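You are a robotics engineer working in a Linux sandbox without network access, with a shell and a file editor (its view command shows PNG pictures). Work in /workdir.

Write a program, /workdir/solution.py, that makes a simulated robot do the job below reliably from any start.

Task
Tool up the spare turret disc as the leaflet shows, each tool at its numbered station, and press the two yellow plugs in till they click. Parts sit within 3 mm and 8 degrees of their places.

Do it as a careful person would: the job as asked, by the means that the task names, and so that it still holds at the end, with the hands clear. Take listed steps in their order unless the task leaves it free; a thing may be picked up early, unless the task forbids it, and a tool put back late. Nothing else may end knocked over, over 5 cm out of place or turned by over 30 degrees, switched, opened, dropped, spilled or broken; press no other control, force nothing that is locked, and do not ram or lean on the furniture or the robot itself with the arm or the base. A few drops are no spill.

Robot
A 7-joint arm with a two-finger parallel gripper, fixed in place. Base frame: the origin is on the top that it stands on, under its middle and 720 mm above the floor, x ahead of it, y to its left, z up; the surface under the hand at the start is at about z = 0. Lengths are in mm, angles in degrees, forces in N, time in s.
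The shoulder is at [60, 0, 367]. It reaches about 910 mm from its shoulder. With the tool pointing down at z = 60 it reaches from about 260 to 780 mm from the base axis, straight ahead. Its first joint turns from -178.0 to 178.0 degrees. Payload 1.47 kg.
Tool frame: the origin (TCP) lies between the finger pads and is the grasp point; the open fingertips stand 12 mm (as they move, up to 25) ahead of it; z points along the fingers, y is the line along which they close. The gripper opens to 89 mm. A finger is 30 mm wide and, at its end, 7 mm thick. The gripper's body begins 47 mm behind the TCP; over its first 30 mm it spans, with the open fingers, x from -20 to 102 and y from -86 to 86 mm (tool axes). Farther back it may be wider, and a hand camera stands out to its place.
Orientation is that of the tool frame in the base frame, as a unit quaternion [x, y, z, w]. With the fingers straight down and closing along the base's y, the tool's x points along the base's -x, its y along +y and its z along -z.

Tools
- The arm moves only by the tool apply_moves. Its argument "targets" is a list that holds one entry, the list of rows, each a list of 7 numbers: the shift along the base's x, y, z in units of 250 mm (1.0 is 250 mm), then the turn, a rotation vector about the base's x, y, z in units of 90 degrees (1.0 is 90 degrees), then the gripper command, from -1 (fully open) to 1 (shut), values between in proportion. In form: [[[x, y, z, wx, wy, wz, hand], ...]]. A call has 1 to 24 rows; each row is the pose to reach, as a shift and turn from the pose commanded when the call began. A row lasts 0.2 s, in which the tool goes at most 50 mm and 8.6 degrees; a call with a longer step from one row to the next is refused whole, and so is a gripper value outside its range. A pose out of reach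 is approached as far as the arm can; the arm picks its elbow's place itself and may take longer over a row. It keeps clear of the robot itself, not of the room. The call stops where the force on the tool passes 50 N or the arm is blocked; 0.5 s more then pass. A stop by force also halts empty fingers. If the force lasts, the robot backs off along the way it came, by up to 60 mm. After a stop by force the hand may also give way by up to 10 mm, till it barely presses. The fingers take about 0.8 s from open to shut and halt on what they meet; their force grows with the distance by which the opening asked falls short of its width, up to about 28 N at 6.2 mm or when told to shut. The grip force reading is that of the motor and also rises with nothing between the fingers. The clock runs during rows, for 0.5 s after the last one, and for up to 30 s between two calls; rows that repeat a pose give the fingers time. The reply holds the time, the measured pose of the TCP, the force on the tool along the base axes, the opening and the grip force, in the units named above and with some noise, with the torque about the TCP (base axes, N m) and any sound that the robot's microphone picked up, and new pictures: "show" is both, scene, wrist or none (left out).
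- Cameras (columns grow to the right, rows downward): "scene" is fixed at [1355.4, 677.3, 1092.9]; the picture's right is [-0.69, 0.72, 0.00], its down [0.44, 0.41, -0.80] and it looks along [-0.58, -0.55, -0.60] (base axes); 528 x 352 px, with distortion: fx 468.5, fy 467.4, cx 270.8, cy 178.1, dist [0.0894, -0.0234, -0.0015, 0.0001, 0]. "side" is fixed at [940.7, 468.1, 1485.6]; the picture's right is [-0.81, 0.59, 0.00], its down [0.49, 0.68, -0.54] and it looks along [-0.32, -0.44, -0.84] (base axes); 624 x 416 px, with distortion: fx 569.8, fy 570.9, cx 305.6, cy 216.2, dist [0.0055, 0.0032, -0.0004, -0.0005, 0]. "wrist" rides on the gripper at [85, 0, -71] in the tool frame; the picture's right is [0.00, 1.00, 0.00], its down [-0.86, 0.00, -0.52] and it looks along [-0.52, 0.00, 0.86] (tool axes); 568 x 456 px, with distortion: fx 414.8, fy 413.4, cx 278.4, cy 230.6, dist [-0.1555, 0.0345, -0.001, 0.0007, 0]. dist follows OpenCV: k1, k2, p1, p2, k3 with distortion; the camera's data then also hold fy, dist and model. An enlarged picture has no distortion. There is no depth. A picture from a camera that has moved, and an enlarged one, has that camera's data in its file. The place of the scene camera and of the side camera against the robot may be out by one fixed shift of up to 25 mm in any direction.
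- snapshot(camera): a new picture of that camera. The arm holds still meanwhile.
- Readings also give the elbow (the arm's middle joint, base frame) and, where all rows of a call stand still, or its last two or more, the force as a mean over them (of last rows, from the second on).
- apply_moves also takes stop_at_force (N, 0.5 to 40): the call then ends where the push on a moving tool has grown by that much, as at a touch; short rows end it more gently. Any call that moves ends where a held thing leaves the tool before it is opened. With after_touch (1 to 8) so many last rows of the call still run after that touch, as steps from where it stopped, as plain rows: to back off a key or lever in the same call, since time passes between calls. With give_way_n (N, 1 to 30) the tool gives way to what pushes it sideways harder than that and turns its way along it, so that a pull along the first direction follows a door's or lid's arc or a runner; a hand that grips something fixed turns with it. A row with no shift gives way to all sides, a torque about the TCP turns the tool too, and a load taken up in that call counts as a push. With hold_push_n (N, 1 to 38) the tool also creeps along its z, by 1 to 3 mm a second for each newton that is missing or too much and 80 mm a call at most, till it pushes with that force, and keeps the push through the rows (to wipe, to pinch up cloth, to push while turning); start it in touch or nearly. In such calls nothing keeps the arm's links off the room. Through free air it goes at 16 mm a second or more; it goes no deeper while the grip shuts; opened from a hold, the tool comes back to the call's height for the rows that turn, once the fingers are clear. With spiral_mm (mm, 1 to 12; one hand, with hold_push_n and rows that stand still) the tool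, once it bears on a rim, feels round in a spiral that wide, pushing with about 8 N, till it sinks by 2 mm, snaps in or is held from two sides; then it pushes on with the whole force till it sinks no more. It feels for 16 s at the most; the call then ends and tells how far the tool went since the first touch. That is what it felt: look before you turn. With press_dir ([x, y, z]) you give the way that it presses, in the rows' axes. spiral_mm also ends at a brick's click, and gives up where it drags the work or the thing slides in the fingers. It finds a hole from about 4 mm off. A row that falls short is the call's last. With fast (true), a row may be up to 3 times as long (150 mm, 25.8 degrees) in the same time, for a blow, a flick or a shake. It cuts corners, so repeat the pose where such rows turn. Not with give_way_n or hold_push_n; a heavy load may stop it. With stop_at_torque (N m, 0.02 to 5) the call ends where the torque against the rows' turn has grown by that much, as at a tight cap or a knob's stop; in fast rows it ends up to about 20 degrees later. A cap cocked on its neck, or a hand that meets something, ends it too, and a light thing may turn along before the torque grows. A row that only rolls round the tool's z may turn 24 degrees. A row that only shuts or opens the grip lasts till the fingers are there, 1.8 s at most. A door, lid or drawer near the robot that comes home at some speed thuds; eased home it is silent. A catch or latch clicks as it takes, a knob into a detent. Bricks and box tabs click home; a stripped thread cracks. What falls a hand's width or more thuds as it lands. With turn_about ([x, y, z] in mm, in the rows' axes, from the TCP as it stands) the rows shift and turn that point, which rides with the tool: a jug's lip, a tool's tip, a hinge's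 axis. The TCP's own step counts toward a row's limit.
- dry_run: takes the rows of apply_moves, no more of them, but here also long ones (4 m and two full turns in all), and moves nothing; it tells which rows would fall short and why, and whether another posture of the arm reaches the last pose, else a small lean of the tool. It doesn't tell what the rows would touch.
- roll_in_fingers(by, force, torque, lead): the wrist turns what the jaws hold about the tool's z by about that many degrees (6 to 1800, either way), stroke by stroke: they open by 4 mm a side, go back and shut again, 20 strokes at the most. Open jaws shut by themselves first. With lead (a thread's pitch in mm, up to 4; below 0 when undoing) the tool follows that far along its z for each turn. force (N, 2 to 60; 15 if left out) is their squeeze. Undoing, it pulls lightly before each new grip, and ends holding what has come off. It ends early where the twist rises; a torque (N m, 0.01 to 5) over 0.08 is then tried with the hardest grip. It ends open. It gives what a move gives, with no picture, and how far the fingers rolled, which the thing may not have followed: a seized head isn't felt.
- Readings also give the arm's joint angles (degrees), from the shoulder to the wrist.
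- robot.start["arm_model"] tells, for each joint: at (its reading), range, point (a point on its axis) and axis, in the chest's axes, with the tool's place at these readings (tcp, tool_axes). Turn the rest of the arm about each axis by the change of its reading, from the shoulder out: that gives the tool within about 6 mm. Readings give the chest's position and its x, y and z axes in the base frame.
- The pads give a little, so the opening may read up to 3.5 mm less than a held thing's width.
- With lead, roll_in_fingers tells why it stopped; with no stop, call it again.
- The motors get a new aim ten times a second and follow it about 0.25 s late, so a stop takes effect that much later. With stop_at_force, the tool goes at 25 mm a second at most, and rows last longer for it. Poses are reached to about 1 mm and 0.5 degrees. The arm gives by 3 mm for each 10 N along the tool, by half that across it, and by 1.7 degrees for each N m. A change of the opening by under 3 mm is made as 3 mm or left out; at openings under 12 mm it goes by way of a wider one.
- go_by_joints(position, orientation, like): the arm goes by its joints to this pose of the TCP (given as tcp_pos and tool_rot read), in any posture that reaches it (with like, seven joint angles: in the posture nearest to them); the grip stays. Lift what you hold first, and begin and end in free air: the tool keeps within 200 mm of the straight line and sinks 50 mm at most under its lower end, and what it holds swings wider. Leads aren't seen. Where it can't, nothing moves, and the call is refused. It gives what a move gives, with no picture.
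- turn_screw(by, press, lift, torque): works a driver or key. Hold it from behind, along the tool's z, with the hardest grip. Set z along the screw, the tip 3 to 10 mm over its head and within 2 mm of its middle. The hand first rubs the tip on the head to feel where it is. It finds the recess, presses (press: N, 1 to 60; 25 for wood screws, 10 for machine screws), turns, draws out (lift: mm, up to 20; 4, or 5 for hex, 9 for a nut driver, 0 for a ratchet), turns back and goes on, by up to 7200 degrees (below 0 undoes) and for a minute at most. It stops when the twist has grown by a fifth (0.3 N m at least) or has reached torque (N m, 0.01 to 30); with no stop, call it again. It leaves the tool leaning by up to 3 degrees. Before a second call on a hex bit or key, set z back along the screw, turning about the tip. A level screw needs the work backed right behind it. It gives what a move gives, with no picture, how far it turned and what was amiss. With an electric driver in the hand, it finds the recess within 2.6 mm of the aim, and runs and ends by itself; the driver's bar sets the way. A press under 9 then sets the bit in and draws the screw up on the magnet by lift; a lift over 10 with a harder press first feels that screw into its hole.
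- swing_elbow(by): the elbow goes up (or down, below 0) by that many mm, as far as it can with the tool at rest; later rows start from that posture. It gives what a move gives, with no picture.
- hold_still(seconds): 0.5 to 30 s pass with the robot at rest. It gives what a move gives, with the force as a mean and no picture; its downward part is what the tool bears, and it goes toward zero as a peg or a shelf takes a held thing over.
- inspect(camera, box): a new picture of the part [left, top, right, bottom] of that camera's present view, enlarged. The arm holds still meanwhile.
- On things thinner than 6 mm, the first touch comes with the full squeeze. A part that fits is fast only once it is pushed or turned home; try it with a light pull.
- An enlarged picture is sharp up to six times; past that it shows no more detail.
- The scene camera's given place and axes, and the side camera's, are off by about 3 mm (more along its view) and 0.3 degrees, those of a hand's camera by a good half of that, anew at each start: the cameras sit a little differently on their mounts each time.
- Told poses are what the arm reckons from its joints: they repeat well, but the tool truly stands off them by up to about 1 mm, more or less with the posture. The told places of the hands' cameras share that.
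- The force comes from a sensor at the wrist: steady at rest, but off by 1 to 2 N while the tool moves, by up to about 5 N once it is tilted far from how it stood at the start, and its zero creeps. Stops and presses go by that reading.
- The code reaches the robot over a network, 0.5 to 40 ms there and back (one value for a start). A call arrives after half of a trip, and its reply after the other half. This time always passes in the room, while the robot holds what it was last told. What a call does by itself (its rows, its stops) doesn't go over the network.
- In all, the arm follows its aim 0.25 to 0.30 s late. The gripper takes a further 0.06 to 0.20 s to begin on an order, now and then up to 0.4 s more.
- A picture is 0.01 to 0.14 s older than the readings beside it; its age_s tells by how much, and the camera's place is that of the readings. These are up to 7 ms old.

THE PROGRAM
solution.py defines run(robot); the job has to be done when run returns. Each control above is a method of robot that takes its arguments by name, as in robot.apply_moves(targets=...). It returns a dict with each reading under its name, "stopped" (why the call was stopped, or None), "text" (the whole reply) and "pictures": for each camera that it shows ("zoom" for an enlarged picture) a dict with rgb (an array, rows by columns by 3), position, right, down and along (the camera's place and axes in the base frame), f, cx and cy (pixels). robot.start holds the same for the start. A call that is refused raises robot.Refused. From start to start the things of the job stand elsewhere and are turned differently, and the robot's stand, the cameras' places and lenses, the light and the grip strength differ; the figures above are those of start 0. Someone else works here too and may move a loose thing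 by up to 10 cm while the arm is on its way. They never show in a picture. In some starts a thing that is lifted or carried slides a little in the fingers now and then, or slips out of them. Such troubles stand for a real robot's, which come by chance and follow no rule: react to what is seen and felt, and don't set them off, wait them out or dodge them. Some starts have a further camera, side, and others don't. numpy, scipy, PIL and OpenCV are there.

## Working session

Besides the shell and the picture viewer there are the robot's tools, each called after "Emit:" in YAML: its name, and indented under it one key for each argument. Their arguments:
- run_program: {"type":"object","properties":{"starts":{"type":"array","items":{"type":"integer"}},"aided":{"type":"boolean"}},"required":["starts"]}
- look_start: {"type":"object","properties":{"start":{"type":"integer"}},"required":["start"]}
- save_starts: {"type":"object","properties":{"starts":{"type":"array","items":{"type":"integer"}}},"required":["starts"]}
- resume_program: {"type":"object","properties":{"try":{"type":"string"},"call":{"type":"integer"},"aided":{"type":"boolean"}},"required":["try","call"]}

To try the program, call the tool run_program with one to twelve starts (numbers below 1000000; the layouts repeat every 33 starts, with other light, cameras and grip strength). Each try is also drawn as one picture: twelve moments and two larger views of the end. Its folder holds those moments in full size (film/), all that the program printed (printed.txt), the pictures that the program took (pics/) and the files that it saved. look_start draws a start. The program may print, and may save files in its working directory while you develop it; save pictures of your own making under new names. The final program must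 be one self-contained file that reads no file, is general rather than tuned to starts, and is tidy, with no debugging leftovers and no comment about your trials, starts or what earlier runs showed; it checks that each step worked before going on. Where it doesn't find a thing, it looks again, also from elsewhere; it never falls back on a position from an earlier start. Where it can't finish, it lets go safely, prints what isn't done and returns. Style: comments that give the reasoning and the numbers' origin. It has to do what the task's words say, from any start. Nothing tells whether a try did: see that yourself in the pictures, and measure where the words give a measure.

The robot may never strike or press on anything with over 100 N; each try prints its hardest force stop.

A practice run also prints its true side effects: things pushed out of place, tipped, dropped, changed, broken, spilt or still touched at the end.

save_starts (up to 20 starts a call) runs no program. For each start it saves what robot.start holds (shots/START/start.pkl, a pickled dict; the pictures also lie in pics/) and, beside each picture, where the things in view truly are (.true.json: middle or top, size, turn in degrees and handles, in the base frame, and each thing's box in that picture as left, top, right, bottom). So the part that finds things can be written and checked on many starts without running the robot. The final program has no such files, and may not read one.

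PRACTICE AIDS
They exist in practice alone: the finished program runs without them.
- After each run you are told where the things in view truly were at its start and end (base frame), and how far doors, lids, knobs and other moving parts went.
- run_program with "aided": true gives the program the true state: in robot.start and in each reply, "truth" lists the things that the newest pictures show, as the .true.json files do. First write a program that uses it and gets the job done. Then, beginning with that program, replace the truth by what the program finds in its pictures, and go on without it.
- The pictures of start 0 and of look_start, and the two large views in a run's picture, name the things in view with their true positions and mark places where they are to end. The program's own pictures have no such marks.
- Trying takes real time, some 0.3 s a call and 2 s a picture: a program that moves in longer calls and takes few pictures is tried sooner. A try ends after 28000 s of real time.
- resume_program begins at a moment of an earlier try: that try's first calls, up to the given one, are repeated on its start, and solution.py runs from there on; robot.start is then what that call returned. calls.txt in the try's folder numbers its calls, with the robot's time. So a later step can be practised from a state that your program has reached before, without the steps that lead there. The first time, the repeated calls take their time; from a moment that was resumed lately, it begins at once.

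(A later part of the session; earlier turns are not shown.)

```bash
cd /workdir && cat src/50_plan.py
```

```text
# ------------------------------------------------------------------ planning

# Choices are ranked by a cost: 1 is about what leaning the hand by 60 degrees is worth.

EASY_REACH = 450  # from the first joint's axis, about the middle of the arm's range


def is_on(table, points):
    return table.shape.distance(place(inverse(table.pose), points * [1, 1, 0] - Z)) < 0


def on_table(kind, spot, rot):
    """A part so turned, with its middle over a spot and its lowest point on the table."""
    T = pose(spot, rot) @ pose(-kind.middle)
    return Body(kind, raised(T, -place(T, kind.corners)[:, 2].min()))


class Space:
    """The free room over the bench, with these bodies on it.  Nothing moves sideways below `floor`."""

    def __init__(self, kinematics, bodies, floor):
        self.kinematics, self.floor = kinematics, floor
        self.relief = lru_cache(lambda margin: Relief(bodies, margin))

    def lift_for_arm(self, joints):
        """How much too low the forearm is, taken as 110 mm thick."""
        return 55 - self.relief(55).room(self.kinematics.forearm(joints))

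    def lift_to_cross(self, tools, joints, cloud):
        """How much too low these poses are for moving sideways."""
        points = place(tools, cloud)
        return np.max([25 - self.relief(14).room(points), self.floor - points[..., 2].min(1),
                       self.lift_for_arm(joints) + 20], axis=0)

    def postures(self, tools, guess=None):
        """The postures for these poses and their costs, which rise toward the limits and are infinite beyond."""
        joints, reached = self.kinematics.solve(tools, guess)
        spare = np.minimum(joints - self.kinematics.low, self.kinematics.high - joints)
        cost = 0.4 * np.exp(-spare / 15).sum(1) + 0.3 * ((joints[:, [2, 4, 6]] / [60, 90, 160]) ** 2).sum(1)
        return joints, np.where(reached & (self.lift_for_arm(joints) < 0), cost, np.inf)

    def viewpoints(self, about, joints, random):
        """Two poses and postures from which the camera has a close and open view of a place, from two sides."""
        yaw, pitch, distance = grid(np.arange(0, 360, 20) + 20 * random.random(), range(-15, 61, 15), (235, 290, 370)).T
        cameras = hand_rot(yaw, pitch) @ CAMERA_MOUNT[:3, :3]
        backs = -cameras[:, :, 2]
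        tools = pose(about + backs * distance[:, None], cameras) @ inverse(CAMERA_MOUNT)
        postures, cost = self.postures(tools)
        cost[self.lift_to_cross(tools, postures, hand_shape(OPEN).shell[::3]) > 0] = np.inf
        sights = about + ring(15, 0, n=6)[:, None] + backs[:, None, None] * np.arange(50, 235, 12)[:, None]
        cost += 4 * (self.relief(3).room(sights) < 0).mean(1) + distance / 70 + abs(angle_between(backs, Z) - 32) / 25
        for _ in range(2):
            k = np.argmin(cost + abs(postures - joints).max(1) / 100)
            if np.isfinite(cost[k]):
                joints = postures[k]
                yield tools[k], joints
                cost += np.maximum(42 - angle_between(backs, backs[k]), 0) / 8

    def free_spots(self, table, near):
        """A few places on the table, well apart, with room all round and in easy reach."""
        spots = cells_over((-700, -700), (700, 700), 20).reshape(-1, 2)
        spots = np.column_stack([spots, np.zeros(len(spots))])
        spots = spots[is_on(table, spots + ring(90, 0, n=8)[:, None]).all(0)]
        crowding = sum((self.relief(14).under(spots[:, None] + ring(r, 0)) > 1).mean(1) * weight
                       for r, weight in ((15, 1000), (40, 1000), (65, 10), (90, 3), (130, 1)))
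        cost = crowding + abs(norm((spots - self.kinematics.shoulder)[:, :2]) - EASY_REACH) / 150
        cost += norm(spots - near) / 500
        for _ in range(3):
            spot = spots[cost.argmin()]
            yield spot
            cost[norm(spots - spot) < 120] += 100


@lru_cache(None)
def grasps_on(kind, hold):
    """Poses of the tool in the part's frame that take it by this hold, and the cost of each.

    A good grasp has its contact spread wide, near the pads' middle and near the part's centre of weight,
    and does not show the part to the camera end on, for it would then hide both its foot and its hole.
    """
    frame = pose(hold.points.mean(0), swing(Y, hold.axis))
    contacts, outside = place(inverse(frame), hold.points), place(inverse(frame), kind.shell)
    proud = thinned(outside[abs(outside[:, 1]) > hold.width / 2 + 0.6] * [1, 0, 1], 2)
    weight = place(inverse(frame), kind.skin[0].mean(0)) * [1, 0, 1]
    across, _, along = abs(contacts).max(0)
    tips = grid(*(np.arange(-n, n + 1) * step for n, step in ((7, 2 + across / 10), (0, 0), (11, 1.5 + along / 11))))
    poses, costs = [], []
    for yaw, pitch in grid([0] if kind.turned and hold.axis is Y else [0, 180], np.arange(-180, 180, 7.5)):
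        R = hand_rot(yaw, pitch)
        on_pad, beside = ((points - tips[:, None]) @ R for points in (contacts, proud))
        # The pads are 30 by 38 mm; their outer 1.5 mm are not counted on.
        touching = (abs(on_pad[..., 0]) < 13.5) & (abs(on_pad[..., 2] + 19) < 17.5)
        good = (touching.sum(1) >= 4) & ~((abs(beside[..., 0]) < 16.5) & (beside[..., 2] < 1.5)).any(1)
        share = touching[good] / touching[good].sum(1, keepdims=True)
        centre = share @ contacts
        spread = 1.5 + (share * norm(contacts - centre[:, None])).sum(1)
        x, _, z = ((centre - tips[good]) @ R).T
        costs.append((4 + 0.08 * norm(centre - weight)) / spread + (x / 20) ** 2 + ((z + 15) / 22) ** 2)
        poses.append(frame @ pose(tips[good] - finger_tip(hold.width) * R[:, 2], R))
    poses = np.concatenate(poses)
    off_axis = angle_between(unit(place(poses, CAMERA_MOUNT[:3, 3]) - kind.middle), Z)
    return poses, np.concatenate(costs) + 0.7 * np.exp(-(off_axis / 14) ** 2)


@dataclass
class Reach:
    """The hand at a part: its pose and posture, its opening when off the part, and how far it stops short."""
    part: Body
    tool: np.ndarray
    joints: np.ndarray
    gap: float
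    short: float


class Site:
    """A part where it is or is to be, and how well the hand can get at it there with each grasp.

    With `may_drop` the hand may let go that much above: the part is in its hole by then and slides home.
    """
    # Play between finger and part, room kept round other things, and the cost of making do with so little.
    FITS = [(9, 7, 0.0), (5, 3, 0.4), (2.5, 1, 1.5)]
    STEEPEST = 68

    def __init__(self, space, part, may_drop=0, headroom=1.5):
        self.space, self.part, self.may_drop, self.headroom = space, part, may_drop, headroom
        self.itself = Relief([part], 1)
        self.known = {}

    def frames(self, hold):
        """The part's pose, and those that a turned part can as well be thought to have."""
        rolls = np.zeros(1)
        if self.part.shape.turned and hold.axis is Y:
            up = self.part.pose[2, :3]
            rolls = np.arange(0, 360, 15) if abs(up[2]) > 0.97 else heading(up) + np.array([0, 180])
        return self.part.pose @ pose(rot=turn(Z, rolls))

    def lean_cost(self, tools):
        """The hand comes straight down, so the fingers have to close along a fairly level line."""
        lean = angle_between(tools[..., :3, 2], -Z)
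        return np.where((lean < self.STEEPEST) & (abs(tools[..., 2, 1]) < 0.55), (lean / 60) ** 2, np.inf)

    def least_costs(self, hold):
        """What each grasp costs here at the very least."""
        frames = self.frames(hold)
        tools = frames[::len(frames) // 4 or 1, None] @ grasps_on(self.part.shape, hold)[0]
        tips = place(tools, grid((-15, 15), [0], [finger_tip(hold.width)]))
        return np.where(tips[..., 2].min(-1) > 1, self.lean_cost(tools), np.inf).min(0)

    def shortfall(self, tools, width, gap, margin, mind_part=True):
        """How much higher each pose would have to be for the hand to keep its headroom over other things."""
        hand = hand_shape(round(gap))
        short = np.zeros(len(tools))
        for cloud in (hand.corners, hand.shell):
            left = np.flatnonzero(short <= self.may_drop)
            for some in in_lots(left, 50):
                points = place(tools[some], cloud)
                # The tips swing forward as they close.
                ahead = max(finger_tip(width) - finger_tip(gap), 0) * tools[some, None, :3, 2]
                short[some] = np.maximum(self.headroom - self.space.relief(margin).room(points + ahead), 0)
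                short[some[mind_part & (self.itself.room(points) < 0)]] = np.inf
        return short

    def rate(self, hold, numbers):
        """The cost here of each of these grasps, and the reach that goes with it."""
        new = [k for k in numbers if (hold, k) not in self.known]
        if new:
            frames = self.frames(hold)
            tools = (frames @ grasps_on(self.part.shape, hold)[0][new, None]).reshape(-1, 4, 4)
            lean = self.lean_cost(tools)
            fit, short, gap = np.full((3, len(tools)), np.inf)
            overhang = 26 * abs(tools[:, 2, 1]).min()  # of a slanting side over the pad that is to go under it
            for play, margin, cost in self.FITS:
                left = np.flatnonzero(np.isfinite(lean) & (fit > cost))
                opening = min(hold.width + 2 * (play + overhang), OPEN)
                above = self.shortfall(tools[left], hold.width, opening, margin)
                costs = np.where(above <= self.may_drop, cost + 0.1 * above, np.inf)
                better = costs < fit[left]
                fit[left[better]], short[left[better]], gap[left[better]] = costs[better], above[better], opening
            left, joints = np.flatnonzero(np.isfinite(fit)), np.zeros((len(tools), 7))
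            if len(left):
                joints[left], cost = self.space.postures(raised(tools[left], short[left]))
                _, cost_above = self.space.postures(raised(tools[left], 80), joints[left])
                fit[left] += lean[left] + np.maximum(cost, cost_above)
            for k, j in zip(new, fit.reshape(len(new), -1).argmin(1) + len(frames) * np.arange(len(new))):
                part = Body(self.part.shape, frames[j % len(frames)])
                self.known[hold, k] = fit[j], Reach(part, tools[j], joints[j], gap[j], short[j])
        return [self.known[hold, k] for k in numbers]


@dataclass
class Transfer:
    cost: float
    hold: Hold = None
    start: Reach = None
    end: Reach = None


def best_transfer(start, end, whim, most=9.0):
    """The cheapest way to take a part from one site to another in one grasp.

    Grasps are tried in the order of their least costs, till no better one can come.  `whim` adds
    to the costs, so that a second attempt need not repeat the first.
    """
    best = Transfer(most)
    for hold in start.part.shape.holds:
        own = grasps_on(start.part.shape, hold)[1]
        own = own + whim(len(own))
        least = own + start.least_costs(hold) + end.least_costs(hold) + 0.3
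        order = np.argsort(least)[:np.isfinite(least).sum()]
        while len(order) and least[order[0]] < best.cost:
            size = 24 if best.hold else 60
            numbers, order = order[:size], order[size:]
            starts = {k: rated for k, rated in zip(numbers, start.rate(hold, numbers)) if own[k] + rated[0] < best.cost}
            for (k, (there, taking)), (cost, leaving) in zip(starts.items(), end.rate(hold, list(starts))):
                if own[k] + there + cost < best.cost:
                    best = Transfer(own[k] + there + cost, hold, taking, leaving)
            if best.hold and len(order) and least[order[0]] > best.cost - 1.0:
                break
    return best if best.hold else Transfer(np.inf)


def pushers(space, part, way):
    """Poses in which the shut hand stands free behind a part, to push it toward that heading, the best first.

    The hand leans only to the side, for a slanting finger would wedge the part down.
    """
    along, hand, points = turn(Z, way) @ X, hand_shape(0).shell, place(part.pose, part.shape.shell)
    heart, across = place(part.pose, part.shape.heart), np.cross(Z, along)
    # The fingers are 30 mm thick either way.  They start 8 mm behind it and pass 3 mm over what it lies on.
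    behind = heart + (((points - heart) @ along).min() - 23) * along
    behind[2] = max(points[:, 2].min(), 0) + 3
    tools, costs, itself = [], [], Relief([part], 2)
    for lean, spin in grid((0, 20, -20, 35, -35, 50, -50), range(0, 360, 90)):
        R = turn(along, lean) @ hand_rot(way + spin)
        cloud = hand @ R.T
        tips = cloud[cloud[:, 2] < cloud[:, 2].min() + 7]
        for aside in (0, 6, -6, 12, -12):
            at = behind + (aside - tips.mean(0) @ across) * across - tips[:, 2].min() * Z
            if itself.room(cloud + at) > 0 and space.relief(1).room(cloud + at) > 0:
                tools.append(pose(at, R))
                costs.append((lean / 40) ** 2 + abs(aside) / 6)
    if not tools:
        return []
    joints, cost = space.postures(np.array(tools))
    cost += costs + space.postures(raised(np.array(tools), 80), joints)[1]
    return [(tools[k], joints[k]) for k in np.argsort(cost)[:np.isfinite(cost).sum()]]


def best_shove(space, part, table, whim):
    """How the shut fingers can push a part to where it lies freer: their first pose, its posture and their shift.

    None if there is no such way.
    """
    def crowding(clouds):
        """Low things are in the fingers' way, and high ones in that of the wider hand."""
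        return sum((space.relief(margin).under(clouds) > clouds[..., 2] + height).mean(-1)
                   for margin, height in ((7, 3), (14, 3), (25, 3), (55, 60)))

    points, heart = place(part.pose, part.shape.shell), place(part.pose, part.shape.heart)
    ways, lengths = grid(heading(part.pose[:3, 2]) + np.arange(0, 360, 15), (35, 60, 95, 140, 190)).T
    alongs = turn(Z, ways) @ X
    shifts = alongs * lengths[:, None]
    crowded, radii = crowding(points + shifts[:, None]), norm((heart + shifts - space.kinematics.shoulder)[:, :2])
    costs = 2 * crowded + lengths / 100 + whim(len(ways)) + abs(radii - EASY_REACH) / 300
    useful = (crowded <= 0.6 * crowding(points)) & is_on(table, heart + shifts + 50 * alongs)
    starts = lru_cache(partial(pushers, space, part))
    for k in sorted(np.flatnonzero(useful), key=costs.take):
        path = np.linspace(0, 1, 18)[:, None, None] * (shifts[k] + 8 * alongs[k])
        if space.relief(-4).room(points + path).min() < -4:
            continue
        for tool, joints in starts(ways[k]):
            if space.relief(1).room(place(tool, hand_shape(0).shell) + path).min() > 0:
                if np.isfinite(space.postures(pose(path[::4, 0]) @ tool, joints)[1]).all():
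                    return tool, joints, path[-1, 0]
    return None
```

```bash
cd /workdir && cat src/60_job.py
```

```text
# ------------------------------------------------------------------- the job

@dataclass(frozen=True)
class Seat:
    """A part's place: the height of its foot when home, and that of the mouth of the hole that it goes in."""
    kind: Kind
    station: int
    foot: float
    mouth: float
    socket: "Seat" = None  # the seat of the part that has that hole; None for the disc itself

    @property
    def depth(self):
        return self.mouth - self.foot

    def __str__(self):
        return f"{self.kind.name} at station {self.station}"


def leaflet_steps():
    """The seats in the leaflet's order; the tool list tells which tool goes where."""
    tools = {5: COUNTERSINK, 1: SPOT_DRILL, 7: TAP, 3: TWIST_DRILL}  # the short ones first
    plugs = [Seat(PLUG, k, 36, DISC_TOP) for k in (4, 8)]
    squares = [Seat(SQUARE, k, 20, DISC_TOP) for k in (2, 6)]
    rounds = [Seat(ROUND, k, 20, DISC_TOP) for k in tools]
    sleeves = [Seat(SLEEVE, holder.station, 58, 84, holder) for holder in rounds]
    return plugs + squares + rounds + sleeves + [Seat(tools[s.station], s.station, 56, 96, s) for s in sleeves]


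SEATS = leaflet_steps()


class Job:
    def __init__(self, robot):
        self.arm, self.scene = Arm(robot), Scene()
        self.random = np.random.default_rng(0)
        self.surveys = 0
        self.setbacks = []  # where parts were when an attempt on them failed
        self.patience = 5  # the attempts that a part gets in one place
        self.pressed = set()  # the seats whose plugs have clicked

    def space(self, but=None):
        """The hand keeps above any part that may have been overlooked (87 mm at the most).  When all
        are accounted for, a part is carried as low as it can be, for it has less far to fall."""
        held = self.arm.held
        known = Counter(body.shape for body in self.scene.bodies() + [held] * bool(held))
        overlooked = any(known[kind] < kind.count for kind in KINDS)
        return Space(self.arm.kinematics, self.scene.bodies(but), 30 if held and not overlooked else 95)

    def go(self, tool, joints=None):
        self.arm.travel(tool, self.arm.kinematics.solve(tool[None], joints)[0][0], self.space())

    # Looking

    def survey(self):
        """Pictures of the whole bench from two arcs high above it, from other places each time."""
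        shift = wrap(self.surveys * 137.5) / 12
        self.surveys += 1
        self.arm.opening = OPEN
        inner = [(way, 400, 600, 15) for way in (-135, -90, -45, 0, 45)]
        outer = [(way, 600, 560, 28) for way in range(50, -131, -30)]
        pictures = []
        for way, radius, height, pitch in inner[1:] + outer + inner[:1]:
            R = hand_rot(way + shift, pitch)
            eye = self.arm.kinematics.shoulder * [1, 1, 0] + turn(Z, way + shift) @ (radius, 0, height)
            self.go(pose(eye - R @ CAMERA_MOUNT[:3, 3], R))
            pictures.append(self.arm.look())
        return pictures

    def study_disc(self, height):
        """Pictures of the disc from three sides."""
        self.arm.opening = OPEN
        above, pictures = self.scene.disc.pose[:3, 3] + height * Z, []
        for side in (-120, 0, 120):
            self.go(pose(above, hand_rot(heading(above - self.arm.kinematics.shoulder) + side)))
            pictures.append(self.arm.look())
        return pictures

    def get_bearings(self):
        """Finds the fixtures, the disc's numbers, the camera's true seat and the parts."""
        scene, pictures = self.scene, []
        self.arm.rise(100)
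        for _ in range(3):
            pictures += self.survey()
            if scene.find_fixtures(pictures):
                break
        if not scene.disc:
            raise Trouble("the turret disc was not found")
        close = self.study_disc(250)
        disc = seat_camera(pictures[::2] + close, scene.disc, lambda: scene.windows(close, scene.disc))
        note("disc z", disc.pose[2, 3]) #dev
        # The disc stands on the table, so its height tells the arm's error.  It looks 1.2 mm lower than it feels.
        self.arm.camera.lift = -disc.pose[2, 3] - 1.2
        scene.disc, lead = read_numbers(Body(DISC, raised(disc.pose, -disc.pose[2, 3])), close)
        note("disc", scene.disc.pose[:3, 3], heading(scene.disc.pose[:3, 0]), lead, self.arm.camera.seat[:3, 3]) #dev
        if lead < 0.1:  # a clear reading leads by about 0.3
            scene.disc, _ = read_numbers(scene.disc, self.study_disc(200))
        scene.refit_fixtures(pictures + close)
        scene.find_parts(pictures + close, scene.cells(4))
        keep(self, "survey", pictures + close, scene.disc.middle) #dev
        report(self, "survey") #dev

    def look_closely(self, about, reach=100):
        self.arm.opening = OPEN
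        pictures = []
        for tool, joints in self.space().viewpoints(about, self.arm.joints, self.random):
            self.go(tool, joints)
            pictures.append(self.arm.look())
        keep(self, "close", pictures, about) #dev
        if pictures:
            self.scene.revise(pictures, cells_over(about - reach, about + reach, 4))
        self.claim_seats()
        report(self, "close", about, 60) #dev

    def search(self, kind):
        """Looks over the whole bench afresh, and then closely at the grey things, on which steel hardly shows."""
        scene, pictures = self.scene, self.survey()
        keep(self, "search", pictures, self.scene.disc.middle) #dev
        scene.revise(pictures, scene.cells(4))
        report(self, "search") #dev
        for fixture in scene.firm():
            if fixture.shape in (TOOL_RACK, HOLDER_RACK, DISC) and not self.candidates(kind):
                self.look_closely(fixture.middle + 30 * Z, fixture.shape.radius)

    def setbacks_at(self, part):
        return sum(norm((spot - part.middle)[:2]) < 40 for spot in self.setbacks)

    @lru_cache(64)
    def is_urgent(self, part):
        """Whether a part has fallen on the disc, or is so near that the holders to come would hit it or fence it in."""
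        def cost_among(more):
            site = Site(Space(self.arm.kinematics, self.scene.firm() + more, 0), part)
            return best_transfer(site, site, np.zeros).cost

        away = norm((part.middle - self.scene.disc.middle)[:2])
        holders = [self.home(seat) for seat in SEATS if seat.kind in (SQUARE, ROUND) and self.is_due(seat)]
        if away < 125 or away > 230 or not holders:
            return away < 125
        if any(Relief([part], 5).room(place(holder.pose, holder.shape.shell)) < 0 for holder in holders):
            return True
        later = cost_among(holders)
        return later > 6 and later > cost_among([]) + 2

    def candidates(self, kind):
        """The loose parts of a kind, and any other that has to be moved while it can."""
        return [part for part in self.scene.loose
                if (part.shape is kind or self.is_urgent(part)) and self.setbacks_at(part) < self.patience]

    def find(self, kind):
        """The candidate to take next, just seen from close by; None if there is none."""
        def awkwardness(part):
            crowd = sum(norm(other.middle - part.middle) < 80 for other in self.scene.loose)
            doubt = 10 * max(0.5 - part.agreement, 0)
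            return 3 * self.setbacks_at(part) + (part.pose[2, 2] < 0.9) + crowd + doubt - 7 * self.is_urgent(part)

        for _ in range(6):
            if not self.candidates(kind):
                break
            about = min(self.candidates(kind), key=awkwardness).middle
            self.look_closely(about)
            near = [part for part in self.candidates(kind) if norm(part.middle - about) < 40]
            if near:
                return min(near, key=awkwardness)
        return None

    # Keeping track of the seats

    def home(self, seat):
        """The seat's part as it is to be: square holders with the tip outward."""
        T = self.scene.disc.pose @ pose(on_disc(seat.station), turn(Z, 45 * (seat.station - 1)))
        if seat.socket:
            T[:2, 3] = self.scene.seated[seat.socket].pose[:2, 3]
        T[2, 3] = seat.foot
        return Body(seat.kind, T)

    def is_due(self, seat):
        return seat not in self.scene.seated and (not seat.socket or seat.socket in self.scene.seated)

    def claim_seats(self):
        """Counts as seated the loose parts that are seen to be home, within the task's 3 mm and 8 degrees.

        Heights are seen least well, and get 4.5 mm: a part that is so far in its hole slides home by itself.
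        """
        for seat in SEATS:
            if self.is_due(seat) and (seat.kind is not PLUG or seat in self.pressed):
                home = self.home(seat)
                for part in [body for body in self.scene.loose if body.shape is seat.kind]:
                    axes, off = [2] if seat.kind.turned else [0, 2], part.middle - home.middle
                    askew = angle_between(part.pose.T[axes, :3], home.pose.T[axes, :3]).max()
                    if norm(off[:2]) < 2.8 and abs(off[2]) < 4.5 and askew < 6:
                        self.scene.loose.remove(part)
                        self.scene.seated[seat] = home
                        note("claimed", seat) #dev
                        break

    def doubt(self, seat):
        """Takes a seat's part and those in it for loose, till a close look has shown where they are."""
        about = self.scene.seated[seat].middle
        for other in SEATS[SEATS.index(seat):]:
            if other.station == seat.station and other in self.scene.seated:
                self.scene.loose.append(self.scene.seated.pop(other))
        self.look_closely(about)

    def check_seats(self):
        """Looks at the whole disc once more, for a part may have been disturbed since it was seated."""
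        pictures = self.study_disc(290)
        keep(self, "final", pictures, self.scene.disc.middle) #dev
        for seat in SEATS:
            part = self.scene.seated.get(seat)
            if part:
                agreement, _ = agreement_of(part, self.scene.windows(pictures, part))
                note("final", seat, agreement, truth_near(part.pose)) #dev
                if agreement < 0.15:
                    self.doubt(seat)

    # Planning

    def seat_site(self, seat, space):
        """A part is let go only when 10 mm of it are in the hole.  The hand goes 2.5 mm deeper, to feel the bottom."""
        return Site(space, self.home(seat), seat.depth - 10, headroom=4.5)

    def whim(self, part):
        return lambda count: 0.3 * self.setbacks_at(part) * self.random.random(count)

    def table_sites(self, kind, space):
        """For each of a few free spots: the sites of a part standing there, or lying there in several ways."""
        upright, *others = kind.rests
        yaws = turn(Z, np.arange(0, 360, 45))
        rots = [*yaws[:1 if kind.turned else None] @ upright]
        rots += [yaw @ rest for rest in others if abs(rest[2, 2]) < 0.6 for yaw in yaws]
        for spot in space.free_spots(self.scene.table, self.scene.disc.middle):
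            yield [Site(space, on_table(kind, spot, rot)) for rot in rots]

    def plan(self, part, seat=None):
        """A transfer of the part to its seat or, failing that, to a spot where it can be taken better; and which it is.

        Without a seat, the part is only to be put out of the way.
        """
        space, whim = self.space(but=part), self.whim(part)
        start, end = Site(space, part), seat and self.seat_site(seat, space)
        best = direct = best_transfer(start, end, whim) if seat else Transfer(np.inf)
        least = direct.cost
        note("direct", direct.cost) #dev
        for sites in self.table_sites(part.shape, space):
            if least < (7 if best is direct else 10):
                break
            for between in sites:
                first = best_transfer(start, between, whim, min(least - 2, 9))
                cost = first.cost + (min(best_transfer(between, end, whim).cost, 12) if seat and first.hold else 2)
                if cost < least:
                    best, least = first, cost
            note("by way of the table", best.cost, least) #dev
        return best, best is direct

    # Handling

    def pick(self, part, transfer):
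        arm, reach, name = self.arm, transfer.start, part.shape.name
        grasp = inverse(reach.part.pose) @ reach.tool
        note("grasp", transfer.hold.width, grasp[:3, 3], "lean", angle_between(reach.tool[:3, 2], -Z), angle_between(transfer.end.tool[:3, 2], -Z), "gap", reach.gap, transfer.end.gap, "short", transfer.end.short, reach.joints, transfer.end.joints) #dev
        arm.opening = reach.gap
        self.go(raised(reach.tool, 80), reach.joints)
        # A last look, for the part may have been moved meanwhile.
        picture = arm.look()
        keep(self, "hover", [picture], part.middle) #dev
        windows, seen = self.scene.windows([picture], part), reach.part
        if windows:
            seen, matched, _ = fit_edges(seen, windows, (1.5, 1.5, 0, 0, 0, 2), (6, 4, 3, 2))
            agreement, area = agreement_of(seen, windows)
            note("hover", seen.middle - part.middle, matched, agreement, area, truth_near(pose(part.middle))) #dev
            if area > 100 and agreement < 0.4 * part.agreement and matched < 0.25 and not self.setbacks_at(part):
                raise Trouble(f"the {name} is no longer where it was")
        tool = seen.pose @ grasp
        arm.follow(raised(tool, 65), stop_at_force=7)
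        narrow = reach.gap < transfer.hold.width + 17
        arm.follow(tool, pace=SLOW if narrow else BRISK, stop_at_force=7)
        if not arm.is_at(tool):
            raise Trouble(f"the hand met something on its way down to the {name}")
        off = place(inverse(arm.tool), tool[:3, 3]) * [1, 0, 1]
        arm.set_gap(0)
        note("gap", arm.gap, off) #dev
        if not -4 < arm.gap - transfer.hold.width < 2:  # the pads give a little
            arm.set_gap(reach.gap)
            raise Trouble(f"the fingers did not get hold of the {name}")
        self.scene.loose.remove(part)
        arm.held = Body(part.shape, pose(off) @ inverse(grasp))
        arm.rise(35)

    def see_held(self, picture, may_have_slid=True):
        """Finds how the part really sits in the fingers.

        One picture hardly shows a shift along its line of sight.  So the fit is free only in what the
        part's weight can do to it: a slide downward, and a swing between the pads.
        """
        arm, tool = self.arm, picture.hand.pose
        kind, expected = arm.held.shape, tool @ arm.held.pose
        middle, axis = place(expected, kind.middle), tool[:3, 1]
        windows = windows_on([picture], self.scene.bodies(), middle - 15 * Z, kind.radius + 35)
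        pinch = place(tool, (finger_tip(arm.gap) - 12) * Z)
        slide = np.concatenate([unit(axis * axis[2] - Z), np.zeros(3)])
        swung = np.concatenate([np.radians(np.cross(axis, middle - pinch)), axis])
        play = np.kron(np.eye(2), tool[:3, :3])[:, :4] * (0.8, 0.4, 0.8, 0.3)  # along the tool's axes, and about its x
        slack = np.column_stack([play, 1.5 * slide, 2 * swung])
        fits = []
        downs = np.arange(0, arm.grip_left(), 4) if may_have_slid else [0]
        small, large = (0, -6, 6, -13, 13, -22, 22, -33, 33), (-45, 45, -60, 60, -75, 75)
        for down, angle in [*grid(downs, small), *grid([0], large)]:
            guess = Body(kind, nudged(pose(down * slide[:3]) @ expected, pinch, np.append(np.zeros(3), angle * axis)))
            part, matched, matches = fit_edges(guess, windows, slack, (7, 5, 3, 2))
            # Among so many guesses one will match a little better by chance, so it takes a clear lead.
            # A slide and a swing that together leave the foot where it was in the picture prove nothing.
            unseen = down > 4 and norm(picture.pixels(part.pose[:3, 3]) - picture.pixels(expected[:3, 3])) < 5
            handicap = 1.27 + (down + abs(angle)) / 250 + unseen if fits else 1
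            fits.append(((matches + 15) * (1 + agreement_of(part, windows)[0]) / handicap, part))
            if len(fits) == 1: first = (matched, agreement_of(part, windows)) #dev
            if len(fits) == 1 and matched > 0.8:
                break
        _, part = max(fits, key=lambda fit: fit[0])
        note("held", first, "choice", np.argmax([f[0] for f in fits]), max(f[0] for f in fits) / fits[0][0], "moved", part.middle - middle, rotation_vector((part.pose @ inverse(expected))[:3, :3]) @ axis, "ERR", truth_error(part)) #dev
        arm.held = Body(kind, inverse(tool) @ part.pose)
        return part

    def see_hole(self, seat, picture, part):
        """The middle of the seat's hole, as this picture shows it."""
        scene, mouth = self.scene, self.home(seat).pose[:3, 3]
        socket = scene.seated[seat.socket] if seat.socket else scene.disc
        windows = windows_on([picture], [*scene.bodies(but=socket), part], socket.middle, socket.shape.radius + 20)
        if windows:
            fitted, _, _ = fit_edges(socket, windows, (0.8, 0.8, 0, 0, 0, 0.2), (5, 4, 3, 2))
            note("hole", place(fitted.pose @ inverse(socket.pose), mouth) - mouth, agreement_of(fitted, windows)) #dev
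            mouth = place(fitted.pose @ inverse(socket.pose), mouth)
        return mouth[:2]

    def lower(self, seat, till):
        """Lowers the held part till its foot is at that height, and tells whether it met something on the way.

        A part that sticks is wiggled for as long as that helps: so a chamfer leads it in, and a square holder's
        pin finds its hole.  A plug fits too closely for that and takes the robot's spiral, which stops
        only at the bottom and could run the fingers into the disc if they held anything else.
        """
        arm = self.arm
        arm.sink(arm.foot() - till, 8)
        note("left", arm.foot() - seat.foot, truth_near(self.home(seat).pose)) #dev
        touched = stuck = bool(arm.stopped)
        if seat.kind is PLUG:
            if touched and -5.5 < arm.foot() - seat.mouth < 4:  # on the chamfer it is 2.5 mm down, in the hole 9
                arm.push(4, spiral_mm=4)
                note("left after spiral", arm.foot() - seat.foot) #dev
            return touched
        for angle in (3, 6):
            for _ in range(2):
                if not (stuck and arm.foot() > till + 4.5 and arm.wiggle(angle)):
                    break
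                arm.sink(arm.foot() - till, 8)
                note("left after wiggle", arm.foot() - seat.foot) #dev
                stuck = arm.stopped
        return touched

    def insert(self, seat, transfer):
        """Puts the held part into its hole and tells whether it was felt to go right home."""
        arm, reach = self.arm, transfer.end
        goal, site = reach.part.pose.copy(), self.seat_site(seat, self.space())
        self.go(raised(goal, seat.depth + 25 + arm.sag()) @ inverse(arm.held.pose), reach.joints)
        on_rim = jammed = False
        for aside in (0, 0, 1.5, -1.5):  # the pictures are least sure along the camera's view
            for above in (10, 5):
                picture = arm.look()
                keep(self, "held", [picture], goal[:3, 3]) #dev
                hole = self.see_hole(seat, picture, self.see_held(picture, not on_rim))
                goal[:2, 3] = hole + aside * unit(np.cross(arm.tool[:3, 1], Z))[:2]
                # The part may sit otherwise than planned, and the hand have to stop elsewhere.
                tool = goal @ inverse(arm.held.pose)
                short = site.shortfall(tool[None], transfer.hold.width, transfer.hold.width + 10, 1, False)[0]
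                if short > site.may_drop + 4:
                    raise Trouble(f"the {seat.kind.name} has turned too far in the fingers")
                arm.follow(raised(tool, seat.depth + above), stop_at_force=8)
            note("aim", (arm.tool @ arm.held.pose - goal)[:2, 3], "short", short, arm.stopped or "") #dev
            touched = self.lower(seat, seat.foot + short - 2.5)
            left = arm.foot() - seat.foot
            # A plug stops 5 mm short till it is pressed, a square holder 8 mm till its pin goes in.
            in_hole = left < 9 or arm.is_in_hole()
            # One that stops short in its hole a second time has more likely slid in the fingers, and is home.
            if in_hole and (left < short + 7 or jammed):
                return abs(left) < 3 and short < 2.5
            on_rim, jammed = touched and not in_hole, in_hole
            if on_rim and left > seat.depth + 3:  # it hangs lower than it seemed to
                arm.held = Body(seat.kind, inverse(arm.tool) @ raised(arm.tool @ arm.held.pose, seat.depth - 1 - left))
            arm.rise(seat.depth + 10 if in_hole else 20)
        raise Trouble(f"the {seat.kind.name} did not go into its hole")

    def press(self, plug):
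        """Presses a plug that stands in its hole, and tells whether it is home.

        Shut fingertips on its flat top right it if it is cocked, as long as the hand gives way sideways.
        """
        arm, site = self.arm, Site(self.space(but=plug), plug)
        top = plug.pose[2, 3] + PLUG.length + finger_tip(0)
        tools = pose((*plug.middle[:2], top), hand_rot(np.arange(0, 360, 15)))
        joints, cost = site.space.postures(tools)
        cost += abs(joints - arm.joints).max(1) / 100 + 10 * site.shortfall(tools, 0, 0, 5, False)
        if cost.min() > 10:
            return False
        arm.opening, clicks = 0, arm.clicks
        self.go(raised(tools[cost.argmin()], 20), joints[cost.argmin()])
        arm.sink(24, 4)
        for force in (22, 28, 28) if arm.stopped else ():  # push fits take up to 24 N
            arm.push(force, give_way_n=2)
            note("pressed", arm.tool[2, 3] - top, arm.clicks - clicks) #dev
            if arm.clicks > clicks or arm.tool[2, 3] < top + 1.5:
                break
        # It stands 5 mm proud till it clicks.
        home = abs(arm.tool[2, 3] - top) < (3.5 if arm.clicks > clicks else 2)
        arm.rise(50)
        arm.set_gap(40)
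        return home

    def seat_part(self, seat, transfer):
        self.pressed.discard(seat)
        felt_home = self.insert(seat, transfer)
        self.let_go(transfer.end.gap)
        part = self.home(seat)
        self.scene.loose.append(part)
        if seat.kind is PLUG:
            felt_home = self.press(part)
            self.pressed |= {seat} if felt_home else set()
        self.scene.seated[seat] = self.scene.loose.pop()
        picture = self.arm.look()
        keep(self, "after", [picture], part.middle) #dev
        agreement, _ = agreement_of(part, self.scene.windows([picture], part))
        note("after", felt_home, agreement, _, truth_near(part.pose)) #dev
        if not felt_home or agreement < 0.25:
            self.doubt(seat)

    def let_go(self, gap):
        self.arm.held = None
        self.arm.set_gap(gap)
        self.arm.follow(raised(self.arm.tool, 75), pace=0.5)

    def set_down(self, reach):
        arm = self.arm
        self.go(raised(reach.part.pose, 40 + arm.sag()) @ inverse(arm.held.pose), reach.joints)
        picture = arm.look()
        keep(self, "held", [picture], reach.part.middle) #dev
        self.see_held(picture)
        arm.follow(raised(reach.part.pose, 12) @ inverse(arm.held.pose), stop_at_force=8)
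        arm.sink((arm.tool @ arm.held.pose - reach.part.pose)[2, 3] + 6, 4)
        self.scene.loose.append(Body(arm.held.shape, arm.tool @ arm.held.pose))
        self.let_go(reach.gap)

    def put_aside(self):
        """Sets the held part down on a free spot as it hangs, turned with the arm's first joint."""
        arm = self.arm
        spot = next(self.space().free_spots(self.scene.table, self.scene.disc.middle))
        shoulder, T = arm.kinematics.shoulder, arm.tool @ arm.held.pose
        swept = turn(Z, heading(spot - shoulder) - heading(T[:3, 3] - shoulder))
        part = on_table(arm.held.shape, spot, swept @ T[:3, :3])
        self.set_down(Reach(part, None, None, min(arm.gap + 18, OPEN), 0))

    def move_away(self, part):
        """Sets a loose part down on a free spot, and tells whether the hand could get at it."""
        transfer, _ = self.plan(part)
        if transfer.hold:
            self.pick(part, transfer)
            self.set_down(transfer.end)
        return bool(transfer.hold)

    def shove(self, part):
        """Pushes a part away from what hems it in, and tells whether there was a way to."""
        arm, way = self.arm, best_shove(self.space(but=part), part, self.scene.table, self.whim(part))
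        note("shove", way and way[2]) #dev
        if way:
            tool, joints, shift = way
            arm.opening = 0
            self.go(raised(tool, 80), joints)
            arm.sink(80, 6)
            if arm.is_at(tool):
                arm.follow(pose(shift) @ tool, stop_at_force=8)  # the heaviest part weighs 5 N
            pushed = (arm.tool - tool)[:3, 3] * [1, 1, 0]
            arm.follow(pose(-0.05 * pushed) @ arm.tool)
            arm.rise(80)
            self.setbacks.append(part.middle)
            self.look_closely(part.middle + 0.7 * pushed)
        return bool(way)

    def make_way(self, part):
        """Frees a part that the hand can't get at: from other parts if they are the trouble, else by a push."""
        alone = Site(Space(self.arm.kinematics, self.scene.firm(), 0), part)
        others = [other for other in self.scene.loose if other is not part and norm(other.middle - part.middle) < 100]
        others.sort(key=lambda other: norm(other.middle - part.middle))
        hemmed_in = best_transfer(alone, alone, self.whim(part)).hold
        if not (hemmed_in and any(map(self.move_away, others)) or self.shove(part)):
            raise Trouble(f"the hand can't get at the {part.shape.name}")

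    # The whole

    def attempt(self, seat, part):
        """One grasp toward getting this part into this seat or, if it is of another kind, out of the way."""
        transfer, direct = self.plan(part, seat if part.shape is seat.kind else None)
        others = Relief([other for other in self.scene.loose if other is not part], 2)
        if not transfer.hold:
            self.make_way(part)
        elif not direct:
            self.pick(part, transfer)
            self.set_down(transfer.end)
        elif others.room(place(self.home(seat).pose, seat.kind.shell)) > 0:
            self.pick(part, transfer)
            self.seat_part(seat, transfer)
        else:
            raise Trouble("another part lies in the way")

    def recover(self, trouble):
        """Gets the hand free and empty, and looks for a part that has fallen."""
        for _ in range(3):
            try:
                self.arm.rise(50)
                if self.arm.held:
                    self.put_aside()
                if trouble.fell_at is not None:
                    self.look_closely(trouble.fell_at * [1, 1, 0] + 30 * Z)
                return
            except Trouble as further:
                note("FURTHER TROUBLE", further) #dev
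                trouble = further if further.fell_at is not None else trouble

    def fill(self, seat):
        searches = 0
        for _ in range(12):
            if not self.is_due(seat):
                return
            note("====", seat) #dev
            part = None
            try:
                part = self.find(seat.kind)
                if not self.is_due(seat) or not part and searches == 2:
                    return
                if part:
                    self.attempt(seat, part)
                else:
                    searches += 1
                    self.search(seat.kind)
            except Trouble as trouble:
                print(f"{seat}: {trouble}")
                note("TROUBLE", trouble) #dev
                self.setbacks += [part.middle] if part else []
                self.recover(trouble)

    def work(self):
        self.get_bearings()
        for _ in range(2):
            for seat in SEATS:
                self.fill(seat)
            self.check_seats()
            if len(self.scene.seated) == len(SEATS):
                break
            self.patience += 3  # the bench is emptier now, so what has failed may work


def run(robot):
    job = Job(robot)
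    try:
        job.work()
    except Trouble as trouble:
        print(f"Stopped: {trouble}")
        job.recover(trouble)
    missing = [str(seat) for seat in SEATS if seat not in job.scene.seated]
    print("Not done: " + ", ".join(missing) if missing else "The disc is tooled up.")
```

```bash
cd /workdir && cat devlib.py t60.py t61.py; cat build.sh summ.sh lg.sh; ls runs | tail -15; W=220 ./lg.sh 042_start59 0 5 | head -5
```

```text
import pickle,time,glob,os,sys
for _f in sorted(glob.glob('/workdir/'+os.environ.get('SRC','src')+'/[1-9][05]_*.py')):
    exec(compile(open(_f).read(),_f,'exec'))
def sheet(ims,cols,out='v/m.png',names=None):
    H=max(i.shape[0] for i in ims); W=max(i.shape[1] for i in ims)
    rows=(len(ims)+cols-1)//cols; M=np.zeros((rows*H,cols*W,3),np.uint8)
    for k,i in enumerate(ims):
        M[k//cols*H:k//cols*H+i.shape[0],k%cols*W:k%cols*W+i.shape[1]]=i
        if names: cv2.putText(M,str(names[k]),(k%cols*W+3,k//cols*H+14),0,0.45,(255,0,0),1)
    cv2.imwrite(out,M[...,::-1])
SH={'round':ROUND,'brass':SLEEVE,'spot':SPOT_DRILL,'twist':TWIST_DRILL,'countersink':COUNTERSINK,'thread':TAP,'square':SQUARE,'yellow':PLUG}
def load(run):
    L=pickle.load(open(f'/workdir/runs/{run}/log.pkl','rb')); cam=Camera(L[0]['pic'])
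    P={e['tag']:Picture(cam,e['pic'],e['state']['finger_gap']) for e in L}
    th={(t['name'],tuple(t['centre'])):t for e in L for t in e['truth'] or []}
    return cam,P,list(th.values())
def true_bodies(th):
    c=lambda n:np.array([t['centre'] for t in th if n in t['name']])
    yaw=[t['yaw'] for t in th if 'twist' in t['name']][0]+180; R=turn(Z,yaw)
    D=(c('twist')[0]+R@[181,6,0])*[1,1,0]
    B=[Body(Shape([block((-550,550),(-460,260),(-30,0),'wood')]),pose(D,R)),Body(MOUNT,np.eye(4)),Body(DISC,pose(D,R@turn(Z,90))),Body(HOLDER_RACK,pose(D+R@[285,30,0],R)),Body(TOOL_RACK,pose(D+R@[-265,30,0],R)),Body(TOOL_LIST,pose(D+R@[-230,-370,0],R))]
    for t in th:
        if t['name']=='leaflet':
            Q=turn(Z,t['yaw']+180); B.append(Body(LEAFLET,pose(np.array(t['centre'])*[1,1,0]+Q@[0,96.5,0],Q)))
        elif t['tilt'] in (0,180):
            S=SH[t['name'].split()[0]]; Q=turn(Z,t['yaw'])@turn(X,t['tilt']); B.append(Body(S,pose(t['centre']-Q@S.middle,Q)))
    return B
def draw(p,bodies,s=1,col=(0,255,0)):
    im=cv2.resize(p.rgb,None,fx=s,fy=s,interpolation=cv2.INTER_CUBIC) if s!=1 else p.rgb.copy()
    for b in bodies:
        P,_,_=b.shape.seen_edges(place(inverse(b.pose),p.eye))
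        for u in p.pixels(place(b.pose,P)):
            if abs(u).max()<3000: cv2.circle(im,tuple(((u+.5)*s*8-4).astype(int)),5,col,-1,cv2.LINE_AA,3)
    return im
fmt=_fmt; np.set_printoptions(suppress=True,linewidth=200)
import json
def shot(run,n):
    f=sorted(glob.glob(f'/workdir/runs/{run}/pics/*_wrist.json'),key=lambda f:int(f.split('/')[-1].split('_')[0]))[n]
    j=json.load(open(f)); j['rgb']=cv2.imread(f[:-4]+'png')[...,::-1].copy(); return j
def unpack(e):
    if isinstance(e[0],str): return Body(SHAPES[e[0]],e[1])
    l,w,_=e[0]; return Body(Shape([block((-l,l),(-w,w),(-30,0),'wood')]),e[1])
def kept(run,n):
    d=pickle.load(open(glob.glob(f'/workdir/runs/{run}/kept/{n:03d}_*')[0],'rb'))
    cam=Camera(shot(run,1)); cam.seat=d['seat']; cam.lift=d.get('lift',0); cam.woods=[d['wood']]*99
    sc=Scene(); sc.fixtures=[unpack(e) for e in d['fixtures']]; sc.table=sc.fixtures[1]; sc.disc=Body(DISC,d['disc'])
    sc.loose=[unpack(e) for e in d['loose']]; sc.seated={k:unpack(e) for k,e in enumerate(d['seated'])}
    d['held']=d['held'] and unpack(d['held'])
    return sc,[Picture(cam,shot(run,k),g) for k,g in d['shots']],d
def seat6(cam): return np.r_[cam.seat[:3,3],rotation_vector(cam.seat[:3,:3])].round(2)
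def crop(p,at,r=60,size=300,im=None):
    at=np.array(at,float); u=p.pixels(at); s=414*r/norm(at-p.eye)
    if not(0<u[0]<568 and 0<u[1]<456): return None
    im=p.rgb if im is None else im; k=im.shape[0]/456; u=(u+.5)*k; s*=k
    return cv2.warpAffine(im,np.array([[size/2/s,0,size/2-u[0]*size/2/s],[0,size/2/s,size/2-u[1]*size/2/s]]),(size,size),flags=cv2.INTER_CUBIC)
def crops(pics,at,r=60,size=300,B=None): return [i for i in (crop(p,at,r,size,draw(p,B,3) if B else None) for p in pics) if i is not None]
def offline_job(sc,start):
    class A: pass
    j=Job.__new__(Job); j.scene=sc; j.arm=A(); j.arm.held=None; j.arm.kinematics=Kinematics(pickle.load(open(f'/workdir/shots/{start}/start.pkl','rb'))); j.setbacks=[]; j.random=np.random.default_rng(0); j.pressed=set()
    return j
_kept=kept
def kept(run,n):
    sc,pics,d=_kept(run,n)
    if run<'026': sc.fixtures=[Body(f.shape,f.pose@pose((0,-10.6,0))) if f.shape is TOOL_LIST else f for f in sc.fixtures]
    return sc,pics,d
_kept2=kept
def kept(run,n):
    sc,pics,d=_kept2(run,n)
    if run=='025_start32': pics[0].camera.seat=pose((-2.69,0.61,1.94),turn(np.array([.2,.08,0])))
    return sc,pics,d
from devlib import *
ims=[]
for s in sys.argv[1:]:
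    st=pickle.load(open(f'shots/{s}/start.pkl','rb')); K=Kinematics(st); j=np.array([st['joint angles']]); F=K.forearm(j)[0]
    for name in('scene','side'):
        if name not in st['pictures']: continue
        sh=st['pictures'][name]; cam=Camera(sh); p=Picture(cam,sh,89); k=3
        im=cv2.resize(p.rgb,None,fx=k,fy=k,interpolation=cv2.INTER_CUBIC); px=lambda q:tuple(((p.pixels(q)+.5)*k).astype(int))
        M=np.zeros(im.shape[:2],np.uint8)
        for q in F: cv2.circle(M,px(q),int(55*k*cam.f[0]/place(inverse(p.pose),q)[2]),1,-1)
        cv2.drawContours(im,cv2.findContours(M,cv2.RETR_LIST,cv2.CHAIN_APPROX_NONE)[0],-1,(255,0,0),1)
        c=np.array(px(F.mean(0))); ims.append(cv2.getRectSubPix(im,(480,420),tuple(map(float,c))))
sheet(ims[:9],3)
# planned against real posture at the grasp and at the release
import glob,re,sys,numpy as np
R=[]
for r in sorted(sum((glob.glob('runs/'+g) for g in sys.argv[1:]),[])):
    try: L=open(r+'/log.txt').read().split('\n'); M=open(r+'/moves.txt').read().split('\n')
    except: continue
    J={}
    for m in M:
        q=re.findall(r'\[(-?\d+(?: -?\d+){6})\]',m)
        if q: J[int(m.split()[0])]=np.array(q[-1].split(),float)
    for l in L:
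        w=l.split()
        if len(w)<3: continue
        if w[2]=='grasp': P=[np.array(q.split(),float) for q in re.findall(r'\[(-?\d+(?: -?\d+){6})\]',l)]; lean=[float(a) for a in re.search(r'lean (\S+) (\S+)',l).groups()]
        if w[2]=='gap' and int(w[0]) in J: R.append((0,lean[0],*(J[int(w[0])]-P[0])))
        if w[2]=='left' and w[3]!='after' and int(w[0]) in J: R.append((1,lean[1],*(J[int(w[0])]-P[1])))
R=np.array(R)
for k in(0,1):
  for lo,hi in((0,15),(15,35),(35,90)):
    S=R[(R[:,0]==k)&(R[:,1]>=lo)&(R[:,1]<hi)]
    if len(S): print(k,lo,len(S),'j7',np.percentile(abs(S[:,8]),[50,80,95,100]).round(),'j3',np.percentile(abs(S[:,4]),[50,80,95,100]).round(),'j5',np.percentile(abs(S[:,6]),[50,80,95,100]).round())
#!/bin/bash
# build.sh dev | final
cd /workdir
if [ "$1" = final ]; then cat src/[0-8][05]_*.py | grep -v '#dev$' > solution.py
else cat src/[0-9][05]_*.py > solution.py; fi
python3 -c "compile(open('solution.py').read(),'solution.py','exec')" && wc -l solution.py
#!/bin/bash
# summ.sh RUNPREFIX : oddities per start
for r in runs/$1_*; do echo "## $r $(tail -1 $r/log.txt | cut -c1-70)"
grep -h "TROUBLE\|wiggle\|feel\|shove\|spiral\|refused\|CRASH\|MISSING\|EXTRA\|WRONG\|rough\| search \|force" $r/log.txt | cut -c1-${W:-120}
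awk '/ final /{ if ($0 ~ /T[0-9][0-9]/) print substr($0,1,150); for(i=1;i<=NF;i++) if ($i=="station" && $(i+2)<0.3) print substr($0,1,60)}' $r/log.txt
done
#!/bin/bash
# lg.sh run [from to]: the log without routine lines
grep -v " kept \| final \| fixture \| hole \|by way of the table inf\|close .*T0/0 dy0 0$" runs/$1/log.txt | awk -v a=${2:-0} -v b=${3:-99999} '$2>=a && $2<=b' | cut -c1-${W:-165}
040_start131
041_start115
041_start92
041_start93
041_start94
041_start95
041_start96
042_start115
042_start133
042_start134
042_start135
042_start59
042_start97
042_start98
042_start99
```

```bash
cd /workdir && sed -n 268,284p runs/042_start59/moves.txt | cut -c1-330; awk '$1>=262 && $1<=284' runs/042_start59/log.txt | cut -c1-260; grep -n "met something" runs/042_start99/log.txt
```

```text
364  589.5 2 [-0.8 -0.3 -66.1] [-0.0 0.2 0.2] {'stop_at_force': 7} -> [309.0, -25.9, 47.8] [-0.3, -0.3, -0.1] 46.0 [-6 13 -0 165 -5 10 -2] hardest press of base, trunk or arm so far: 50 N stops so far: 1
365  590.7 1 [0.0 0.0 0.0] [0.0 0.0 0.0]  -> [308.8, -26.1, 47.6] [-0.2, 0.1, 0.4] 27.6 [-6 13 -0 165 -5 10 -2] hardest press of base, trunk or arm so far: 50 N stops so far: 1
366  592.0 4 [0.0 0.0 35.0] [0.0 0.0 0.0]  -> [308.8, -25.6, 82.8] [-0.8, 0.2, -0.9] 27.6 [-7 2 2 166 -3 19 -4] hardest press of base, trunk or arm so far: 50 N stops so far: 1
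367  594.7 10 [46.4 -298.9 77.8] [-0.1 -0.2 -45.9]  -> [354.9, -324.9, 160.5] [-0.5, 0.1, -1.1] 27.6 [-30 15 -18 128 6 46 -7] hardest press of base, trunk or arm so far: 50 N stops so far: 1
369  596.3 1 [0.4 0.4 -17.8] [0.3 0.4 -0.2] {'stop_at_force': 8} -> [356.3, -324.6, 142.8] [-0.7, -0.1, -0.7] 27.6 [-30 18 -18 127 8 44 -8] hardest press of base, trunk or arm so far: 50 N stops so far: 1
371  597.3 1 [-0.8 -0.6 -5.0] [0.1 0.2 0.2] {'stop_at_force': 8} -> [355.5, -325.0, 137.4] [-0.5, 0.1, -0.8] 27.6 [-30 19 -18 127 7 43 -8] hardest press of base, trunk or arm so far: 50 N stops so far: 1
372  600.1 11 [0.0 0.0 -24.4] [0.0 0.0 -0.0] {'stop_at_force': 8} -> [355.6, -324.7, 113.4] [-0.8, -0.2, -0.8] 27.6 [-30 22 -17 127 9 40 -9] hardest press of base, trunk or arm so far: 50 N stops so far: 1
373  601.2 1 [0.0 0.0 0.0] [0.0 0.0 0.0]  -> [355.6, -324.8, 113.5] [-0.9, -0.1, 0.1] 45.6 [-30 22 -17 127 9 40 -9] hardest press of base, trunk or arm so far: 50 N stops so far: 1
374  602.7 5 [0.0 0.0 75.0] [0.0 0.0 -0.0]  -> [355.1, -324.6, 188.7] [-0.6, 0.1, -0.1] 46.0 [-28 12 -19 126 4 51 -5] hardest press of base, trunk or arm so far: 50 N stops so far: 1
376  604.2 1 [0.0 0.0 0.0] [0.0 0.0 0.0]  -> [355.1, -324.7, 188.5] [-0.7, 0.0, 0.0] 88.4 [-28 12 -19 126 4 51 -5] hardest press of base, trunk or arm so far: 50 N stops so far: 1
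377  605.3 joints [-48 10 0 126 0 44 0] [-46 9 -1 126 0 44 0] [-0.1 0.2 0.7] 
379  607.9 joints [-43 3 0 135 0 42 -95] [-48 2 5 135 -0 42 -94] [0.3 0.2 0.6] 
381  611.7 joints [-107 -1 -0 153 0 28 -41] [-77 -2 -31 153 -1 28 -40] [-0.6 -0.0 -0.1] 
383  614.3 joints [-116 -2 -0 154 0 28 50] [-103 -2 -13 154 -1 29 51] [-0.3 -0.4 -0.3] 
385  618.3 1 [0.0 0.0 0.0] [0.0 0.0 0.0]  -> [-93.0, -314.0, 151.0] [-0.6, 0.2, -0.4] 46.0 [-103 -2 -13 154 -1 29 50] hardest press of base, trunk or arm so far: 50 N stops so far: 1
386  619.9 joints [-111 -1 -0 159 0 22 7] [-98 -1 -13 159 -1 22 8] [-0.1 -0.2 0.1] 
388  621.0 1 [-0.2 0.9 -15.1] [0.1 -0.1 -0.2] {'stop_at_force': 7} -> [-57.6, -302.7, 112.5] [-1.1, 0.1, -0.5] 46.0 [-98 2 -13 159 1 19 7] hardest press of base, trunk or arm so far: 50 N stops so far: 1
262  427.1 kept 43 held pics [69]
262  427.1 held (0.69 (0.90 1760.96)) choice 0 1.00 moved [0.0 -0.0 -0.1] 0.11 ERR [1.2 -0.4 -1.0] T0/0
262  427.1 hole [-1.2 0.1 -0.0] (0.73 16056.12)
263  428.3 aim [-0.4 -0.6] short 0.55 
264  432.0 left -0.52 round [352.0, -141.0, 93.0] y-143 T0
267  435.1 kept 44 after pics [70]
267  435.1 after True 0.84 1449.61 round [350.0, -140.0, 52.0] y-143 T0
267  435.1 ==== round holder at station 7
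272  440.4 kept 45 close pics [71, 72]
272  440.4     close round holder [520  -7  32] e[1.5 0.7 -1.1] T179/180 dy0 (2742.16 0.83 0.69)
272  440.4 direct inf
272  440.4 by way of the table 2.15 4.82
272  440.4 grasp 40 [11.0 -0.0 34.4] lean 52.50 37.50 gap 58.00 58.00 short 0.00 [-60 68 32 144 -30 -47 -53] [2 52 0 92 1 73 1]
275  448.6 kept 46 hover pics [73]
275  448.6 hover [0.9 -2.6 0.0] 0.46 0.90 1254.53 round [520.0, -7.0, 32.0] y-137 T180
277  452.8   .. the forearm leant on something, up to 52 N hardest press of base, trunk or arm so far: 50 N stops so far: 1 stopped in row 2: the arm was blocked (forearm on something outside); the commanded pose is now the measured one
277  452.8 TROUBLE the hand met something on its way down to the round holder
278  454.3   .. the forearm leant on something, up to 5 N hardest press of base, trunk or arm so far: 50 N stops so far: 1
278  454.3 ==== round holder at station 7
279  455.3   .. hardest press of base, trunk or arm so far: 50 N stops so far: 1
280  457.9   .. hardest press of base, trunk or arm so far: 50 N stops so far: 1
281  458.9   .. hardest press of base, trunk or arm so far: 50 N stops so far: 1
283  461.1   .. hardest press of base, trunk or arm so far: 50 N stops so far: 1
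284  461.1 kept 47 close pics [74, 75]
284  461.1     close round holder [ 651 -396   20] e[1.7 -2.6 2.4] T92/90 dy0 (3066.37 0.83 0.48)
284  461.1 direct 2.51
284  461.1 grasp 40 [8.9 0.0 60.0] lean 47.14 45.00 gap 58.00 58.00 short 2.02 [-61 74 23 65 37 45 -113] [-14 49 -6 92 -19 79 -24]
328:459  707.5 TROUBLE the hand met something on its way down to the twist drill
```

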